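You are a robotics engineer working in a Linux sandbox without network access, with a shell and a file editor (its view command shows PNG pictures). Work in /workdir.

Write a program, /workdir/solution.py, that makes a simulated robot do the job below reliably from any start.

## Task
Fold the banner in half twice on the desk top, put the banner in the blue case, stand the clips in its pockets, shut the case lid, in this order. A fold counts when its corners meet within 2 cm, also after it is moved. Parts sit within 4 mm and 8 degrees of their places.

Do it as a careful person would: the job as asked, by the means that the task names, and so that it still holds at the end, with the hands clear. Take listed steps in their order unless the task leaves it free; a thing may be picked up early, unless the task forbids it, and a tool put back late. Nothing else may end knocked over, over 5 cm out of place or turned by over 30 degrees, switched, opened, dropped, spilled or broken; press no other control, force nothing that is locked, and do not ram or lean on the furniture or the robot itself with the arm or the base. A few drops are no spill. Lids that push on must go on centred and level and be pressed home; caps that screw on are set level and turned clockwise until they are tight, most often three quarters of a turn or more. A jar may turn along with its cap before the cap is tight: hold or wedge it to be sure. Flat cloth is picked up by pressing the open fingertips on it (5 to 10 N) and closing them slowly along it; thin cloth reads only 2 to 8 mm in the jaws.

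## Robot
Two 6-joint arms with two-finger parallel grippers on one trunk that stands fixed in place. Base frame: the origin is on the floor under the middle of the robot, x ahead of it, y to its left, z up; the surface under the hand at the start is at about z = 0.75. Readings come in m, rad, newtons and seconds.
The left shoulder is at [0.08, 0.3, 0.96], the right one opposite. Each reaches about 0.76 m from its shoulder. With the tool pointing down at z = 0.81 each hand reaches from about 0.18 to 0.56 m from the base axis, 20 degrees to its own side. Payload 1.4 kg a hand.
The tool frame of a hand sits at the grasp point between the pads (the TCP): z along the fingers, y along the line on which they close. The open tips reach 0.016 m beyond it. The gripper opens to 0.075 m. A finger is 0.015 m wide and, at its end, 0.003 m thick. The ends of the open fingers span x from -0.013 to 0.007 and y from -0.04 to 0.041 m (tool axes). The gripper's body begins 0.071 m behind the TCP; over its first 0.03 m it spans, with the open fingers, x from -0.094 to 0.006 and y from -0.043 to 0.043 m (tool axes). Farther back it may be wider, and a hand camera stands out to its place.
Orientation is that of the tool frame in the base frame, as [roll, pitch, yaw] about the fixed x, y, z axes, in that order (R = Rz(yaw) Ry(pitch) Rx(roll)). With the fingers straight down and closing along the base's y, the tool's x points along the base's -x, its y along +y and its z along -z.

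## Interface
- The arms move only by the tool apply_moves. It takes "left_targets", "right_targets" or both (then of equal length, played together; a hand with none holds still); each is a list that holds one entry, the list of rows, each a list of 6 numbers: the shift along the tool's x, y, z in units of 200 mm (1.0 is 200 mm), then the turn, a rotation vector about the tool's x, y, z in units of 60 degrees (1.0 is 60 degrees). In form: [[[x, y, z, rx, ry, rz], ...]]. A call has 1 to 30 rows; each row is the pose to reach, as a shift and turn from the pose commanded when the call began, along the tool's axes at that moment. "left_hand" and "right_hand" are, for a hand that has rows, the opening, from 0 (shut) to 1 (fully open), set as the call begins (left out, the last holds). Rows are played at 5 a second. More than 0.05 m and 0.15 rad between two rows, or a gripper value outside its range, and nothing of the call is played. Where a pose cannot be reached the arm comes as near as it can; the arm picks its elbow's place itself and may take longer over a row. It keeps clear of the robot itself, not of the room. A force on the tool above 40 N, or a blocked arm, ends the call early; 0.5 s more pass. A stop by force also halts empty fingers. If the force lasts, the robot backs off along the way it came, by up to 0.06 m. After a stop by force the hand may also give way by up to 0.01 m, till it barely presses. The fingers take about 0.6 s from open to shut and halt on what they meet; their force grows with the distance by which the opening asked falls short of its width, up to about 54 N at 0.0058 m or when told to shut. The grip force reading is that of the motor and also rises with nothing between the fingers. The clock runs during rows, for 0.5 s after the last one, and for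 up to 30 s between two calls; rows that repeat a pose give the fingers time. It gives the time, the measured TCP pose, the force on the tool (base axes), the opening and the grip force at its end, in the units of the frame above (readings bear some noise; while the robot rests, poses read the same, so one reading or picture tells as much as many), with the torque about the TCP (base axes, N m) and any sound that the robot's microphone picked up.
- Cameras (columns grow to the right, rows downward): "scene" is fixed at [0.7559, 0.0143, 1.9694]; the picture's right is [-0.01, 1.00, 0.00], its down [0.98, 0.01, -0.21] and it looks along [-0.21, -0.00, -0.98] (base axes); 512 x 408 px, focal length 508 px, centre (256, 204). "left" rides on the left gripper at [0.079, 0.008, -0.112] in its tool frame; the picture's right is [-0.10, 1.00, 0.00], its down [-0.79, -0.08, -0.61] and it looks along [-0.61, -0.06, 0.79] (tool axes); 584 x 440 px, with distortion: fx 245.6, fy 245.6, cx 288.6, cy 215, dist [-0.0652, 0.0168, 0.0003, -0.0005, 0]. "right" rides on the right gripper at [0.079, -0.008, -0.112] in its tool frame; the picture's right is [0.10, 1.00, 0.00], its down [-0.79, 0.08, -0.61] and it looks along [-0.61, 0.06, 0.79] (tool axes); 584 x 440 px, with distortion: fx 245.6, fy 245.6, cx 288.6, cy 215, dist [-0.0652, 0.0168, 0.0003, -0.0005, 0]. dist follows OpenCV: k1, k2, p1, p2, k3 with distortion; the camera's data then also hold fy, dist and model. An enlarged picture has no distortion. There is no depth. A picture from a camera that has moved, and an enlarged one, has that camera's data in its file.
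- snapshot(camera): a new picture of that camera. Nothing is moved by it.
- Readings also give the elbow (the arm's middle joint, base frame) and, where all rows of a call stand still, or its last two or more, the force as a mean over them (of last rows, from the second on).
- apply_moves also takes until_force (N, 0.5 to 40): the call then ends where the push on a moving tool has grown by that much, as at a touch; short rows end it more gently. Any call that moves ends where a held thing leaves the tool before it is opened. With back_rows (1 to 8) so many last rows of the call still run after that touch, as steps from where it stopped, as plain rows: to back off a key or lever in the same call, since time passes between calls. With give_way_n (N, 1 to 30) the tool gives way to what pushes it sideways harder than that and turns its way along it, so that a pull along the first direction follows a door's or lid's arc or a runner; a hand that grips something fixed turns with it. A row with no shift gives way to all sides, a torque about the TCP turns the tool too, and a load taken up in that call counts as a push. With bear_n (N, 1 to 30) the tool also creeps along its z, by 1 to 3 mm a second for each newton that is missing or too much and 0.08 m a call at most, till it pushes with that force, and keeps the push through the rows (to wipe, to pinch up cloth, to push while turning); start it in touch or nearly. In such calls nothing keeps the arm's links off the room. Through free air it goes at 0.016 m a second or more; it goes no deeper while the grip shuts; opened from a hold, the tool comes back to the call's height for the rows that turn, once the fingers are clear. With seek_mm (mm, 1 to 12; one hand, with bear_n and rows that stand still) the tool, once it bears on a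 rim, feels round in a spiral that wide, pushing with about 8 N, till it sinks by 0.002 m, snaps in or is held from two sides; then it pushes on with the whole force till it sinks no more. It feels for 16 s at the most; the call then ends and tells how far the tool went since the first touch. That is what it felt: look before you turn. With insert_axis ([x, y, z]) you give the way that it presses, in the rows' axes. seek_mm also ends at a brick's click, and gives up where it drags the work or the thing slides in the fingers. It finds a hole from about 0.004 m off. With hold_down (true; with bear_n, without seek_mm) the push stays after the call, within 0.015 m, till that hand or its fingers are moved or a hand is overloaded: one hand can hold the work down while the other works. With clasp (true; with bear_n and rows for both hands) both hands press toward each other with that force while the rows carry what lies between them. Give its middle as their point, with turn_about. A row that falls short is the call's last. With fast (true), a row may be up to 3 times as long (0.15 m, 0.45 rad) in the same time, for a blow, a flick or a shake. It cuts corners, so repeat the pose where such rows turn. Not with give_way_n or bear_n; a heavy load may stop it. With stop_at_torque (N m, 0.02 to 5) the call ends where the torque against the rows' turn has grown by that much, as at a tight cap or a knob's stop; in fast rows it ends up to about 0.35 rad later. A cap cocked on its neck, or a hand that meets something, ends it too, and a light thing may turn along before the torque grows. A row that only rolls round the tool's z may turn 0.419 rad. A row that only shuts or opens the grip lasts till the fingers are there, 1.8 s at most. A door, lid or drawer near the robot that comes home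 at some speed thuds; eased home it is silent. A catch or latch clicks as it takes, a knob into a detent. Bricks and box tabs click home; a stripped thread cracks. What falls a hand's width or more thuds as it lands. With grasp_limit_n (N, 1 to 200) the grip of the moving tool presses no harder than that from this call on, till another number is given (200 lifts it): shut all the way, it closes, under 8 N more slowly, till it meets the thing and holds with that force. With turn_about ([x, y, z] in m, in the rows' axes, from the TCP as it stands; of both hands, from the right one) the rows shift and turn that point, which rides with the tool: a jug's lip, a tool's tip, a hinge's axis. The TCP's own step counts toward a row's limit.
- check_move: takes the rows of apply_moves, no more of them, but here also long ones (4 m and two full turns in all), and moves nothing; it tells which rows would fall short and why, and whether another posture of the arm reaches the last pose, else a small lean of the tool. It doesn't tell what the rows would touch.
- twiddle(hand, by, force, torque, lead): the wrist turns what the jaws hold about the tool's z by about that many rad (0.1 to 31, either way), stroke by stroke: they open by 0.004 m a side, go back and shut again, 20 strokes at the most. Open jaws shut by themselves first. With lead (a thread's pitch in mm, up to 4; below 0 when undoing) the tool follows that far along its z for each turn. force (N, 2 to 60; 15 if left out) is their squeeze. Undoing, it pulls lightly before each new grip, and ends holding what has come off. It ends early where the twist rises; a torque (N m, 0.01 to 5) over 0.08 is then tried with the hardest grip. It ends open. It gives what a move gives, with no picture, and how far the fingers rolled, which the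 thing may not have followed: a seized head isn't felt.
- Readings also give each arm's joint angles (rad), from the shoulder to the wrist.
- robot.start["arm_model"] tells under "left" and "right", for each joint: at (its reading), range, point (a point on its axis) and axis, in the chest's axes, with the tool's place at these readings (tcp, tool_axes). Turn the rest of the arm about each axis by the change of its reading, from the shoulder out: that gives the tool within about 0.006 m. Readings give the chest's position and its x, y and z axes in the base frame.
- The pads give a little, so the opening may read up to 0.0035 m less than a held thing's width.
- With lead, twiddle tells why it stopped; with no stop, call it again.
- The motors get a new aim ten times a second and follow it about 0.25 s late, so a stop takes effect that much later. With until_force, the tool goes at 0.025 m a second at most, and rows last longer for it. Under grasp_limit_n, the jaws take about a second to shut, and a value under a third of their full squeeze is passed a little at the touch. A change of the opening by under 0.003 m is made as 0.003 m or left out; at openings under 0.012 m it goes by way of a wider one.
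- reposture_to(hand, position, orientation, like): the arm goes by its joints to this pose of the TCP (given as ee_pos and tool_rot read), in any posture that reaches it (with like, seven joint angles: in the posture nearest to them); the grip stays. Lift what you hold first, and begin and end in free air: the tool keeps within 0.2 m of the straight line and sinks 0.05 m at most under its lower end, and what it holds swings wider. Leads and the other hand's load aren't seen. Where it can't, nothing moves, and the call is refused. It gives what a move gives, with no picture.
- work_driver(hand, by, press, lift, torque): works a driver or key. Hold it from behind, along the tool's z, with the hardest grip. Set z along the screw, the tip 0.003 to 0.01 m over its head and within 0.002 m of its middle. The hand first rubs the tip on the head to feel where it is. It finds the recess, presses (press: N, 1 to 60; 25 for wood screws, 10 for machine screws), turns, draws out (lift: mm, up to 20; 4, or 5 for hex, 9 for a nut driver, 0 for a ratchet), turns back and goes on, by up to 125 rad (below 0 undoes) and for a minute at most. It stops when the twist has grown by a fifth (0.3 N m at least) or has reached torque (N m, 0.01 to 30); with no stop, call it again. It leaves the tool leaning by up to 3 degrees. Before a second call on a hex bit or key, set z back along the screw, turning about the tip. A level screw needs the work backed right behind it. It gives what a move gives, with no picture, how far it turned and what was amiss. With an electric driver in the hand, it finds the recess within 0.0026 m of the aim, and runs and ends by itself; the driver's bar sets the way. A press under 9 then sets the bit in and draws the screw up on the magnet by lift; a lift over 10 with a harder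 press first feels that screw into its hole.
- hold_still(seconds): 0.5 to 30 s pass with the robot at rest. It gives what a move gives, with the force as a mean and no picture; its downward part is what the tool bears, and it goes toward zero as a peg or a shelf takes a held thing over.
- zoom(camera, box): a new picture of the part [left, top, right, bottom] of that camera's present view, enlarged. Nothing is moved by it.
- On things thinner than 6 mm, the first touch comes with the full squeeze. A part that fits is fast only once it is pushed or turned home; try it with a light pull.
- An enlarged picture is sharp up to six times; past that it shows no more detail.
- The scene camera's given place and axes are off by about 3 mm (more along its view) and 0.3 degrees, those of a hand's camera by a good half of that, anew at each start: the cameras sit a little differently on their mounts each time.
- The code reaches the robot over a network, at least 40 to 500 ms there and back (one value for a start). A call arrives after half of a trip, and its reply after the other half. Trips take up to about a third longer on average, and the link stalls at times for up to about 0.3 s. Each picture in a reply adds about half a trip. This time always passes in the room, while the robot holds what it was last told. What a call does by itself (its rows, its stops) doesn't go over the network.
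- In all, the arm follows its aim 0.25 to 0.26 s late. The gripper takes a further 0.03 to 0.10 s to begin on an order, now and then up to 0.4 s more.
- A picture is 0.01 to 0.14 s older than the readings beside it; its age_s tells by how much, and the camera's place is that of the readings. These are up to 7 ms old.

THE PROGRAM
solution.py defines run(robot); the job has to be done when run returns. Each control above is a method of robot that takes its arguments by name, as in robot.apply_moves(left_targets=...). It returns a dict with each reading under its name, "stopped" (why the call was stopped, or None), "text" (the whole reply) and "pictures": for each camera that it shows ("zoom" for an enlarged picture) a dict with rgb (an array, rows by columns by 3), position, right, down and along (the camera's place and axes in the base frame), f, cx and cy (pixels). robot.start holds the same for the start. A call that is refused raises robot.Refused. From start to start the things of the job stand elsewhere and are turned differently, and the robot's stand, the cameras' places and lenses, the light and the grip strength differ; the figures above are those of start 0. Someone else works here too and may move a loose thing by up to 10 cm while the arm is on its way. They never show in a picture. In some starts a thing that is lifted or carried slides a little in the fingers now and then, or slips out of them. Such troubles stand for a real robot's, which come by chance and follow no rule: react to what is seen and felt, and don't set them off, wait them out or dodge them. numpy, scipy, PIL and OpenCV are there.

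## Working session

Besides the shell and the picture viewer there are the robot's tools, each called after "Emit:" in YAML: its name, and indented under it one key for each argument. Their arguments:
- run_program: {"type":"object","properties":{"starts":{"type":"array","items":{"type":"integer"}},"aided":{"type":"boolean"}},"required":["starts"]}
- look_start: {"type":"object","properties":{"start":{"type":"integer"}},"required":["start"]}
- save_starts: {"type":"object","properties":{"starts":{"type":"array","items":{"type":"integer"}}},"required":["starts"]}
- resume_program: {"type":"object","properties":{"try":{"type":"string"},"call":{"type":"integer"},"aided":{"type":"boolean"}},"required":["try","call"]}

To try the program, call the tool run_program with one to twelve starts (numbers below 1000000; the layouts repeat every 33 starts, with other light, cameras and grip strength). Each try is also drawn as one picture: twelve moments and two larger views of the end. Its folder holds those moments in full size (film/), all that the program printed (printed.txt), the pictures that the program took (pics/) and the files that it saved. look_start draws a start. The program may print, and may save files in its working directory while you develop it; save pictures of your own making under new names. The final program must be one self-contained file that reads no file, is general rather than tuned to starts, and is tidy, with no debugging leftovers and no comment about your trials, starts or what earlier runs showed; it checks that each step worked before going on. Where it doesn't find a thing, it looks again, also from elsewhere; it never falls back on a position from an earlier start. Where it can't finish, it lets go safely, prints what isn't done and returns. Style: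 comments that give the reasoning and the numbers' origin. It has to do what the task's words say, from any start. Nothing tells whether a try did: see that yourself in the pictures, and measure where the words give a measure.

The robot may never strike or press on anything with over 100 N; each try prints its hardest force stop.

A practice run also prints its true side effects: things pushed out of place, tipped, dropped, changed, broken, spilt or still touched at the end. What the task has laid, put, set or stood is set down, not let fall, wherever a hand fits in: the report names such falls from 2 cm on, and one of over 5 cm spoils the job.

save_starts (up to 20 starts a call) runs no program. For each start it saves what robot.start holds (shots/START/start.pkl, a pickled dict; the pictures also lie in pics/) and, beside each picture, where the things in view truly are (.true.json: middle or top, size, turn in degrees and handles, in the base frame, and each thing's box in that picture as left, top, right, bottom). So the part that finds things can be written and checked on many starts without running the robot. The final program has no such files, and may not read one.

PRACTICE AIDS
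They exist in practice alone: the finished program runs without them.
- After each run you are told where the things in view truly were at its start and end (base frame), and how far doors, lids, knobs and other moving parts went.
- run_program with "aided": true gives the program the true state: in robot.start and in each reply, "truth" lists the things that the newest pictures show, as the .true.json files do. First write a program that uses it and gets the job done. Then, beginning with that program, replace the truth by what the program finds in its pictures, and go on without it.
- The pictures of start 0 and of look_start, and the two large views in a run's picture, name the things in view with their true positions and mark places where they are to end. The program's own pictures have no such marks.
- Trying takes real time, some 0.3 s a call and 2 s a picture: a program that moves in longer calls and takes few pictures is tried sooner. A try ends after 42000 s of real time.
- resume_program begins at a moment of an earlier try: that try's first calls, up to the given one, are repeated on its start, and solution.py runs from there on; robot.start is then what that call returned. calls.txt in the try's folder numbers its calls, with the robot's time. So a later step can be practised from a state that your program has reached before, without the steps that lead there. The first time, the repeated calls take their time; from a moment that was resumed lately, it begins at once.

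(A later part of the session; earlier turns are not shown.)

```bash
cd /workdir && cat src/50_cloth.py src/55_spread.py
```

```text
# ---------------------------------------------------------------------------------------------
# Handling cloth
# ---------------------------------------------------------------------------------------------

PINCH_DEPTH = 0.02  # the arm gives about 0.4 N for each millimetre, so this presses with some 8 N
LAYER = 0.002  # what each layer adds to a stack's height
HANG_BACK = 0.065  # the banner hangs this far before the place to which its lower edge is drawn
# Kinds of pinch: the angles from a tip's inward direction at which the fingers best close, how far off they may be, what a
# radian of that costs, and the opening. A small pinch aslant of the edges can leave a corner creased over, so it is made large.
ROUGH = ((0.0,), 1.4, 1.0, 0.07)
SPIKE = ((np.pi / 2,), 1.4, 1.5, 0.06)
EDGEWISE = ((-np.pi / 4, np.pi / 4), 0.2, 3.3, 0.055)
SCOOP = ((0.0,), 0.0, 0.0, 0.07)
GATHER = ((np.pi / 2,), 0.2, 3.3, 0.055)


class Pinch:
    """A way for a hand to pinch the cloth at a tip of its outline.

    One fingertip stands on the cloth, the other on the desk just outside it. The hand follows inward as they close,
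    so the first stays where it is and the second pushes all layers up between them.
    Closing across a tip, the hand stays where it is.
    """

    def __init__(self, hand, tip, yaw, tilt, opening, stack):
        self.hand, self.tip, self.yaw, self.tilt, self.opening, self.stack = hand, tip, yaw, tilt, opening, stack
        closing = across(heading(yaw))
        self.closing = closing if closing @ tip.inward >= 0 else -closing
        straight = self.closing @ tip.inward
        self.scoop = min(1.0, np.sqrt(2) * straight)
        # The fingers' middle keeps 16 mm inside an edge along which they close, the outer one 7 mm outside the one it pushes.
        aside = min(0.016 / np.sin(tip.angle / 2), 0.036) * (tip.inward - straight * self.closing)
        self.inset = self.scoop * (opening / 2 - 0.007) * self.closing + aside
        self.sweep = self.scoop * opening / 2 * self.closing
        self.cost, self.slip = 0.0, np.zeros(2)

    @property
    def anchor(self):
        """The place on the cloth that the fingertips hold."""
        return self.tip.place + self.inset + self.sweep + self.slip

    def keep_behind(self, edge):
        """Move in so that no finger goes over the desk's edge, where it would catch. Returns by how much."""
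        short = max(0.0, edge + 0.015 + abs(self.closing[0]) * self.opening / 2 - self.tip.place[0] - self.inset[0])
        self.inset = self.inset + [short, 0]
        return short

    def pose(self, rise, shift=(0, 0), shut=0.0):
        """The pose with the fingertips this far above the desk, once the fingers have shut by that share."""
        # The inner fingertip stands higher by the stack, so that the outer one stays on the desk under all layers.
        lean = self.scoop * self.stack / max(self.opening * (1 - shut), 0.02)
        axes = turn(np.append(-across(self.closing), 0) * lean) @ tool(self.yaw, self.tilt)
        return at(self.tip.place + self.inset + shift + shut * self.sweep, rise) - TIP * axes[:, 2], axes


class Lane:
    """A strip of the desk along which the banner is drawn out; its trailing edge comes to rest at the origin."""

    def __init__(self, origin, slant, cost=0.0):
        self.origin, self.slant, self.cost = np.array(origin), slant, cost
        self.ahead, self.left = heading(slant), across(heading(slant))

    @classmethod
    def behind(cls, tips):
        """The lane that starts at an end of the banner, given as its left and right tip."""
        return cls((tips[0].place + tips[1].place) / 2, bearing(tips[0].place - tips[1].place) - np.pi / 2)

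    def point(self, ahead, left=0.0):
        return self.origin + ahead * self.ahead + left * self.left

    def local(self, way):
        return np.array([way @ self.ahead, way @ self.left])

    def corner(self, ahead, left):
        """The corner there of a rectangle that lies in the lane from its origin on."""
        return Tip.square(self.point(ahead, left), (-1 if ahead else 1) * self.ahead - np.sign(left) * self.left)


class Grasp:
    """Both hands holding the banner: their axes in a lane along x, how far left of its middle each is, the cloth's drop.

    For the banner to hang level, a hand that holds it nearer to its end has to be higher by its lift.
    """

    def __init__(self, axes, lefts, drop, lifts=None):
        self.axes, self.lefts, self.drop, self.lifts = axes, lefts, drop, lifts or dict.fromkeys(HANDS, 0.0)

    @classmethod
    def of(cls, pinches, length):
        """The grasp that keeps these pinches as they are to the cloth, which is this long behind their tips."""
        end = Lane.behind([p.tip for p in pinches])
        holds = {p.hand: end.local(p.anchor - end.origin) for p in pinches}
        inset = np.mean([ahead for ahead, _ in holds.values()])
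        return cls({p.hand: tool(p.yaw - end.slant, p.tilt) for p in pinches},
                   {hand: left - 0.001 * SIDE[hand] for hand, (_, left) in holds.items()},
                   length - inset, {hand: inset - ahead for hand, (ahead, _) in holds.items()})

    def turned(self, slant):
        return {hand: yawed(slant) @ axes for hand, axes in self.axes.items()}

    def poses(self, lane, ahead, height):
        hanging = np.clip(height / 0.1 - 0.5, 0, 1)
        return both_at({hand: at(lane.point(ahead, left), height + hanging * self.lifts[hand]) for hand, left in self.lefts.items()},
                       self.turned(lane.slant))

    def grazing(self):
        """Ahead and height from the hang on: the lower edge grazes the desk, so it trails instead of tucking under."""
        return [(-HANG_BACK, self.drop + 0.03), (-0.015, self.drop - 0.02), (0.125, self.drop - 0.1)]


class ClothPlanner(Crew):
    """Chooses pinches and lanes that the arms can manage. Costs count roughly in radians of awkwardness."""

    def pinch_choices(self, hand, tip, kind=None, layers=1):
        """The pinches that the arm can make at a tip, best first. A narrow tip is simply taken between the fingers."""
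        askews, slack, price, opening = kind or (ROUGH if tip.angle > np.radians(50) else SPIKE)
        out, choices = outward(hand, tip.place), []
        offs = np.linspace(-slack, slack, 2 * round(slack / 0.2) + 1)
        for askew, off, side in product(askews, offs, (-1, 1)):
            yaw = out + wrap(bearing(tip.inward) + askew + off + side * np.pi / 2 - out)
            for tilt in (0, 0.15, 0.3, 0.45, 0.6, 0.75, -0.2, -0.4) if abs(yaw - out) < JOINT_HIGH[5] else ():
                pinch = Pinch(hand, tip, yaw, tilt, opening, layers * LAYER)
                pinch.cost = price * abs(off) + 0.2 * abs(yaw - out) + 2 * abs(tilt) + 40 * pinch.keep_behind(self.edge)
                if self.can_make(pinch):
                    choices.append(pinch)
        return sorted(choices, key=lambda pinch: pinch.cost)

    def can_make(self, pinch):
        hand, down = pinch.hand, pinch.pose(0)
        return (all(joint_room(hand, *pose) > 0.08 for pose in (pinch.pose(-0.015, shut=1), pinch.pose(0.04), down))
                and off_trunk(hand, pinch.pose(-PINCH_DEPTH)) > TRUNK_ROOM - 0.005 and self.case.clearance(hand, down) > 0.01
                and min(self.case.clearance(hand, pose, walls=False) for pose in (down, pinch.pose(0.1))) > 0.03)

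    def pairs(self, tips, kind=None, layers=1):
        """The two hands' pinches at these tips that leave room between the arms, best first, one for each pair of yaws."""
        choices, yaws = [self.pinch_choices(hand, tip, kind, layers) for hand, tip in zip(HANDS, tips)], set()
        for pair in sorted(product(*choices), key=pinching_cost)[:1500]:
            if (pair[0].yaw, pair[1].yaw) not in yaws and all(
                    between_arms({p.hand: p.pose(rise, shut=shut) for p in pair}) > ARM_ROOM for rise, shut in ((0, 1), (0.05, 0))):
                yaws.add((pair[0].yaw, pair[1].yaw))
                yield pair

    def best_pair(self, ends, kind=None, layers=1):
        """The best pinches at any of these pairs of tips, or None."""
        return min((pair for tips in ends for pair in islice(self.pairs(tips, kind, layers), 1)), key=pinching_cost, default=None)

    def lanes(self, width, depth, slants, rest=0.07):
        """Lanes between the case and the row of clips for a cloth this large; rest is its distance from the desk's edge."""
        beside, lanes = self.case.place[1] + CASE_HALF, []
        for slant in slants:
            spots = np.array([Lane([0, 0], slant).point(*spot) for spot in product((0, depth), (-width / 2, width / 2))])
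            for apart in np.arange(0.04, max(0.59 - np.ptp(spots[:, 1]), 0.05), 0.03):
                # Nearer to the robot than 0.3 m, the hands' cameras would meet its beam.
                origin = [max(self.edge + rest, 0.3), beside + apart] - spots.min(0)
                lanes.append(Lane(origin, slant, 12 * max(0.0, 0.1 - apart) + 0.2 * abs(slant)))
        return sorted(lanes, key=lambda lane: lane.cost)

    def strain(self, grasp, lane, ahead, height):
        """What a station costs: much where room is lacking, and a little where the hands have to leave the grasp's axes."""
        poses = grasp.poses(lane, ahead, height)
        lacks, bent = [ARM_ROOM - between_arms(poses)], 0.0
        for hand, axes in grasp.turned(lane.slant).items():
            pose = poses[hand]
            lacks += [TRUNK_ROOM - off_trunk(hand, pose), 0.1 * (0.05 - joint_room(hand, *pose)),
                      0.03 - self.case.clearance(hand, pose, walls=False), 0.015 - self.case.clearance(hand, pose)]
            bent += norm(turn_between(pose[1], axes))
        return 200 * np.maximum(lacks, 0).sum() + bent * (1.5 if height < 0.03 else 0.2)

    def best_lane(self, grasp, lanes, stations, onward, least=np.inf):
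        """The cheapest lane, or None if none costs under least, and its cost; onward tells that of the next step there."""
        best = None
        for lane in lanes:
            cost = lane.cost
            for station in stations:
                cost += self.strain(grasp, lane, *station) if cost < least else 0
            cost += onward(lane) if cost < least else 0
            if cost < least:
                best, least = lane, cost
        return best, least


def pinching_cost(pinches):
    return sum(pinch.cost for pinch in pinches) if pinches else 10.0


class ClothHands(ClothPlanner):
    """The moves that spreading, folding and stowing have in common."""

    def holds(self, hand, least=0.0004):
        """Shut on nothing the jaws read up to 1 mm, mostly 0; a layer adds about 0.8 mm."""
        return least < self.arms.gap(hand) < 0.025

    def look(self):
        self.park()
        views = map(self.eyes.banner, chain([None], self.other_views()))
        view = next((view for view in views if view.found), None)
        if view is None:
            raise Trouble("the banner is not to be seen on the desk")
        dbg_view(view, self)
        return view

    def pinch(self, pinches, flat=False):
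        """Make these pinches; one that comes up empty is made once more, larger. Returns whether all hold.

        On flat cloth the hand's own camera finds the corner anew.
        """
        arms, open_hands = self.arms, list(pinches)
        if self.travel({p.hand: p.pose(0.04) for p in pinches}, {p.hand: p.opening for p in pinches}, 0.12, wait=1):
            return False
        for _ in range(2):
            for p in open_hands if flat else ():
                corner = self.eyes.banner_near(p.hand, p.tip.place, p.stack).corner(p.tip, 0.025)
                dbg_corner(p.tip, corner, p.hand)
                p.tip = corner or p.tip
            if self._press_and_close(open_hands):
                return False
            open_hands = [p for p in open_hands if not self.holds(p.hand, 0.0011)]
            if not open_hands:
                return True
            for p in open_hands:
                vars(p).update(vars(Pinch(p.hand, p.tip, p.yaw, p.tilt, min(p.opening + 0.015, FULL_GAP), p.stack)))
                p.inset = p.inset + (0 if flat else 0.012) * p.tip.inward
                p.keep_behind(self.edge)
            arms.grip({p.hand: p.opening for p in open_hands})
            arms.follow({p.hand: [p.pose(0.04)] for p in open_hands}, 0.1, wait=1)
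        return False

    def _press_and_close(self, pinches):
        """Returns why it was stopped, if it was."""
        arms = self.arms
        stopped = arms.follow({p.hand: [p.pose(0.012)] for p in pinches}, 0.1, wait=1)
        # Going on the same way, the joints keep the same lag, so what is off here can be taken out on the way down.
        shifts = {p.hand: (p.pose(0.012)[0] - arms.pose(p.hand)[0])[:2] for p in pinches}
        stopped = stopped or arms.follow({p.hand: [p.pose(-PINCH_DEPTH, shifts[p.hand])] for p in pinches}, 0.07)
        if stopped:
            return stopped
        for p in pinches:
            p.slip = (arms.pose(p.hand)[0] - p.pose(0)[0])[:2]
        dbg_pinch(self, pinches, 'press')
        for share in (1 / 3, 2 / 3, 1):
            stopped = stopped or arms.play({p.hand: [p.pose(-PINCH_DEPTH, shifts[p.hand], share)] for p in pinches},
                                           {p.hand: p.opening * (1 - share) for p in pinches}, grasp_limit_n=30)
        dbg_pinch(self, pinches, 'shut')
        arms.follow({p.hand: [p.pose(0.025, shut=1)] for p in pinches}, 0.12, wait=1)
        dbg_pinch(self, pinches, 'up')
        return stopped

    def release(self, ways, opening=0.06):
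        """Open the fingers, each hand going its way meanwhile so that the pinched loop can unroll there, and lift them."""
        arms, starts = self.arms, dict(self.arms.aim)
        for share in (0.5, 1):
            # Where the closing line slopes, the hand rises by what the lower finger would sink.
            shifts = {hand: share * opening / 2 * np.append(way, abs(starts[hand][1][2, 1])) for hand, way in ways.items()}
            arms.play({hand: [within_reach(hand, (starts[hand][0] + shift, starts[hand][1]))] for hand, shift in shifts.items()},
                      dict.fromkeys(ways, share * opening))
        arms.follow({hand: [raised(arms.aim[hand], 0.05)] for hand in ways}, 0.1)

    def let_go(self):
        """Set down what the hands hold, in the middle of the free desk if it hangs from them, and draw them back."""
        arms = self.arms
        holding = [hand for hand in HANDS if self.holds(hand)]
        if any(fingertips(arms.pose(hand))[2] > DESK_Z + 0.045 for hand in holding):
            self.park([hand for hand in HANDS if hand not in holding])
            lane = Lane([max(self.edge + 0.1, 0.32), self.case.place[1] + 0.38], 0.0)
            height = max(arms.aim[hand][0][2] for hand in holding) - DESK_Z
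            grasp = Grasp(dict.fromkeys(HANDS, POINTING_DOWN), {hand: 0.11 * SIDE[hand] for hand in HANDS}, height)
            path = [grasp.poses(lane, 0.12 * (1 - share), share * height + 0.015) for share in (0.8, 0.4, 0)]
            arms.follow({hand: [poses[hand] for poses in path] for hand in holding}, 0.2)
        shut = [hand for hand in HANDS if arms.gap(hand) < 0.025 and stride(arms.aim[hand], PARKED[hand]) > 0.01]
        if shut:
            arms.grip(dict.fromkeys(shut, 0.04))
        self.park()

    def carry(self, stations, speed=0.2, **options):
        """Both hands through a list of pairs of poses. Returns whether both still hold."""
        stopped = self.arms.follow({hand: [station[hand] for station in stations] for hand in HANDS}, speed, **options)
        return not stopped and all(map(self.holds, HANDS))

    def span(self):
        return norm(fingertips(self.arms.pose("left")) - fingertips(self.arms.pose("right")))

    def hang(self, grasp, lane):
        """Lift what both hands hold off the desk, turning the pair to face along the lane. Returns whether they hold."""
        starts = [fingertips(self.arms.aim[hand]) for hand in HANDS]
        middle, slant = (starts[0] + starts[1]) / 2, wrap(bearing(starts[0] - starts[1]) - np.pi / 2)
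        goal = at(lane.point(-HANG_BACK, np.mean(list(grasp.lefts.values()))), grasp.drop + 0.06)
        spans = [norm((starts[0] - starts[1])[:2]), grasp.lefts["left"] - grasp.lefts["right"]]
        before = {hand: yawed(-slant) @ self.arms.aim[hand][1] for hand in HANDS}
        stations = []
        for share in np.linspace(0, 1, 7)[1:]:
            # The pair turns before it is high, where the forearms would be in each other's way.
            turned = min(1.0, 1.5 * share)
            way = Lane((middle + (goal - middle) * share)[:2], slant + (lane.slant - slant) * turned)
            axes = {hand: turn(turn_between(before[hand], grasp.axes[hand]) * turned) @ before[hand] for hand in HANDS}
            lefts = {hand: SIDE[hand] * np.interp(share, [0, 1], spans) / 2 for hand in HANDS}
            stations.append(Grasp(axes, lefts, 0, grasp.lifts).poses(way, 0, middle[2] - DESK_Z + (goal[2] - middle[2]) * share**0.8))
        return self.carry(stations, 0.25)

    def shake(self, swings):
        """A few jerks make layers that cling to each other fall open."""
        rows = {hand: [within_reach(hand, (self.arms.aim[hand][0] + swing * share, self.arms.aim[hand][1]))
                       for share in (1, 1, 0, 0, 1, 1, 0, 0, 1, 0)] for hand, swing in swings.items()}
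        return not self.arms.play(rows, wait=6) and all(map(self.holds, swings))

    def shake_out(self, lane):
        return self.shake({hand: np.append(0.05 * lane.ahead - 0.005 * SIDE[hand] * lane.left, -0.03) for hand in HANDS})
# ---------------------------------------------------------------------------------------------
# Spreading the banner out
# ---------------------------------------------------------------------------------------------

DIAGONAL = np.hypot(LONG, SHORT)
GRIP_INSET = 0.04  # a roughly pinched corner is held about this far in
DROPS = {SHORT: LONG - GRIP_INSET, LONG: SHORT - GRIP_INSET, DIAGONAL: LONG * SHORT / DIAGONAL}


class Spreader(ClothHands):
    """Opens the heap out: by a corner, then by the diagonal, then by an edge.

    Each time the banner is hung and laid down again, the part that hung lowest lies nearest to the robot, and smooth.
    """

    def take_diagonal(self, view):
        """Hung by a corner, the banner's lowest point is the opposite one: lay that down and take it too."""
        arms = self.arms

        def unlikeness(tip):
            return tip.angle - 5 * norm(tip.place - view.middle)

        tips = sorted(view.tips or [view.tip_toward([-1, 0])], key=unlikeness)
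        choices = [choice for tip in tips[:4] for choice in self.pinch_choices("left", tip)[:1]]
        if not choices:
            return self.fetch(view)
        pinch = min(choices, key=lambda choice: 0.3 * choice.cost + unlikeness(choice.tip))
        if not self.pinch([pinch]):
            return False
        x, y = max(self.edge + 0.1, 0.34), max(self.case.place[1] + 0.18, -0.15)
        end = min(y + 0.39, self.case.place[1] + 0.68)
        path = [((pinch.tip.place + [x, y + 0.2]) / 2, 0.3), ((x, y), 0.51), ((x, y + 0.1), 0.42), ((x, y + 0.27), 0.27), ((x, end), 0.18)]
        path = [fingertips_at("left", at(*station), tool(outward("left", station[0]))) for station in path]
        if arms.go("left", *path[:2], speed=0.3, wait=2) or not self.shake({"left": np.array([0.0, 0.05, -0.06])}):
            return False
        dbg_hung(self, 'single')
        if arms.go("left", *path[2:], speed=0.3) or not self.holds("left"):
            return False
        view = self.eyes.banner()
        dbg_view(view, self)
        if not view.found:
            return False
        choices = self.pinch_choices("right", view.tip_toward(unit(view.middle - path[-1][0][:2]) + [0, -1]))
        return self.pinch_any([choice for choice in choices if all(
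            between_arms({"left": arms.aim["left"], "right": choice.pose(rise)}) > ARM_ROOM for rise in (0, 0.1))])

    def pinch_any(self, choices):
        return bool(choices) and self.pinch(choices[:1])

    def fetch(self, view):
        """With no tip in the left hand's reach, draw the banner nearer by any part of it."""
        for hand, toward in product(HANDS, ([-1, 0], [-1, 1], [-1, -1])):
            if self.pinch_any(self.pinch_choices(hand, view.tip_toward(toward))):
                point = fingertips(self.arms.aim[hand])
                self.arms.go(hand, fingertips_at(hand, point + [0, 0, 0.2], tool(outward(hand, point))))
                break
        return False

    @staticmethod
    def clean_edge(view, lane):
        """The trailing edge's two corners if they are square, a short side apart and joined by a straight outline, or None."""
        edge = Lane.behind([view.tip_toward(side * lane.left - lane.ahead) for side in (1, -1)])
        corners = [view.corner(edge.corner(0, side * SHORT / 2), 0.03) for side in (1, -1)]
        if None in corners:
            return None
        bends = np.abs((view.stretch(corners[0].index, corners[1].index) - corners[0].place) @ edge.ahead).max()
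        off = norm(corners[0].place - corners[1].place) - SHORT
        log('edge', mm(corners[0].place), mm(corners[1].place), 'off', mm(off), 'bends', mm(bends), 'missing', mm([c.missing for c in corners]))
        return corners if -0.02 < off < 0.012 and bends < 0.015 and max(corner.missing for corner in corners) < 0.008 else None

    @staticmethod
    def edges_of(view, lane, held):
        """The pairs of tips that should be ends of a short side, failing that of a long one.

        Laid by its diagonal the banner is two triangles, each with a short side from an end of the diagonal to its apex.
        """
        near = [view.tip_toward(0.5 * side * lane.left - lane.ahead) for side in (1, -1)]
        far = [view.tip_toward(side * lane.left + 0.4 * lane.ahead) for side in (1, -1)]
        edges = [near] if held == SHORT else [(far[0], near[0]), (near[1], far[1])]
        log('edges', [(mm(a.place), mm(b.place), mm(norm(a.place - b.place))) for a, b in edges])
        return ([tips for tips in edges if 0.22 < norm(tips[0].place - tips[1].place) < 0.33]
                or [tips for tips in edges if 0.33 <= norm(tips[0].place - tips[1].place) < 0.43])

    def ease_after(self, held):
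        """A function that tells what the next pinches will cost once the banner, held by that length, lies in a lane."""
        def cost(lane):
            if held == SHORT and self.by_middle:
                return pinching_cost(self.best_pair([[Tip.side(lane.point(LONG / 2, side * SHORT / 2), -side * lane.left) for side in (1, -1)]], GATHER))
            if held == SHORT:
                return pinching_cost(self.best_pair([[lane.corner(0, side * SHORT / 2) for side in (1, -1)]], EDGEWISE))
            apex = 0.07 if held == DIAGONAL else LONG / 2
            ends = [(lane.corner(DROPS[held], held / 2), lane.corner(0, apex)), (lane.corner(0, -apex), lane.corner(DROPS[held], -held / 2))]
            return pinching_cost(self.best_pair(ends, (ROUGH[0], 0.4, *ROUGH[2:])))
        return cost

    def hang_and_lay(self, least):
        """Hang the banner taut, shake it and lay it out. Returns the lane and the length of what was held, or None.

        least is the shortest that this can be.
        """
        arms = self.arms
        slant = bearing(arms.aim["left"][0] - arms.aim["right"][0]) - np.pi / 2
        # Hands that point nearly along their arms take least room; a twisted grip does no harm at this stage.
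        axes = {hand: tool(np.clip(wrap(yaw_of(arms.aim[hand][1]) - slant) + 0.4 * SIDE[hand], -0.7, 0.7) - 0.4 * SIDE[hand])
                for hand in HANDS}

        def grasp(span, held=least):
            return Grasp(axes, {hand: SIDE[hand] * span / 2 for hand in HANDS}, DROPS[held])

        span = max(least - 0.17, 0.17)
        lane = Lane([max(self.edge + 0.07, 0.3), max(self.case.place[1] + 0.37, 0.0)], 0.0)
        if not self.hang(grasp(span), lane):
            return None
        # The arms are soft: where the hands no longer follow, the cloth is taut.
        lags = []
        while span < DIAGONAL - 0.04 and span - self.span() < 0.02:
            span += 0.025
            if not self.carry([grasp(span).poses(lane, -HANG_BACK, DROPS[least] + 0.06)], 0.1):
                return None
            lags.append(span - self.span())
        span = self.span() - 0.008
        held = min(DROPS, key=lambda length: abs(length - 2 * GRIP_INSET - span))
        log('taut', mm(span), 'held', held, 'lags', mm(lags))
        grasp, far = grasp(span, held), min(DROPS[held], 0.3 if self.by_middle else 0.26)
        stations = grasp.grazing() + [(far, max(grasp.drop - far - 0.01, 0.02)), (far, 0.012)]
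        lanes = self.lanes(held, far, np.arange(-0.15, 0.5, 0.15), 0.04 if held == DIAGONAL else 0.07)
        lane, cost = self.best_lane(grasp, lanes, [stations[-1], stations[0]], self.ease_after(held))
        log('lane', mm(lane.origin), round(lane.slant, 2), 'cost', round(cost, 1))
        if not (self.carry([grasp.poses(lane, -HANG_BACK, grasp.drop + 0.07)]) and self.shake_out(lane)):
            return None
        dbg_hung(self, 'shaken')
        if not self.carry([grasp.poses(lane, *station) for station in stations], 0.17):
            return None
        self.release(dict.fromkeys(HANDS, 0.6 * lane.ahead), 0.05)
        return lane, held

    def spread(self, rounds, make_room):
        """Returns the picture and the two near corners once a short side lies smooth there, or None."""
        laid, repeats = None, 0
        for _ in range(rounds):
            if laid is None:
                make_room()
            view, pair = self.look(), None
            if laid and view.area > 0.05 and repeats < 3:
                corners = self.clean_edge(view, laid[0])
                if corners:
                    return view, corners
                pair = self.best_pair(self.edges_of(view, *laid), layers=2)
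            repeats = repeats + 1 if pair else 0
            log('ROUND', 'edge' if pair else 'diagonal', laid and laid[1])
            holding = self.pinch(pair) if pair else self.take_diagonal(view)
            # An edge that wasn't got mostly still lies as it did.
            laid = self.hang_and_lay(SHORT if pair else DIAGONAL) if holding else pair and laid
            self.let_go()
        return None
```

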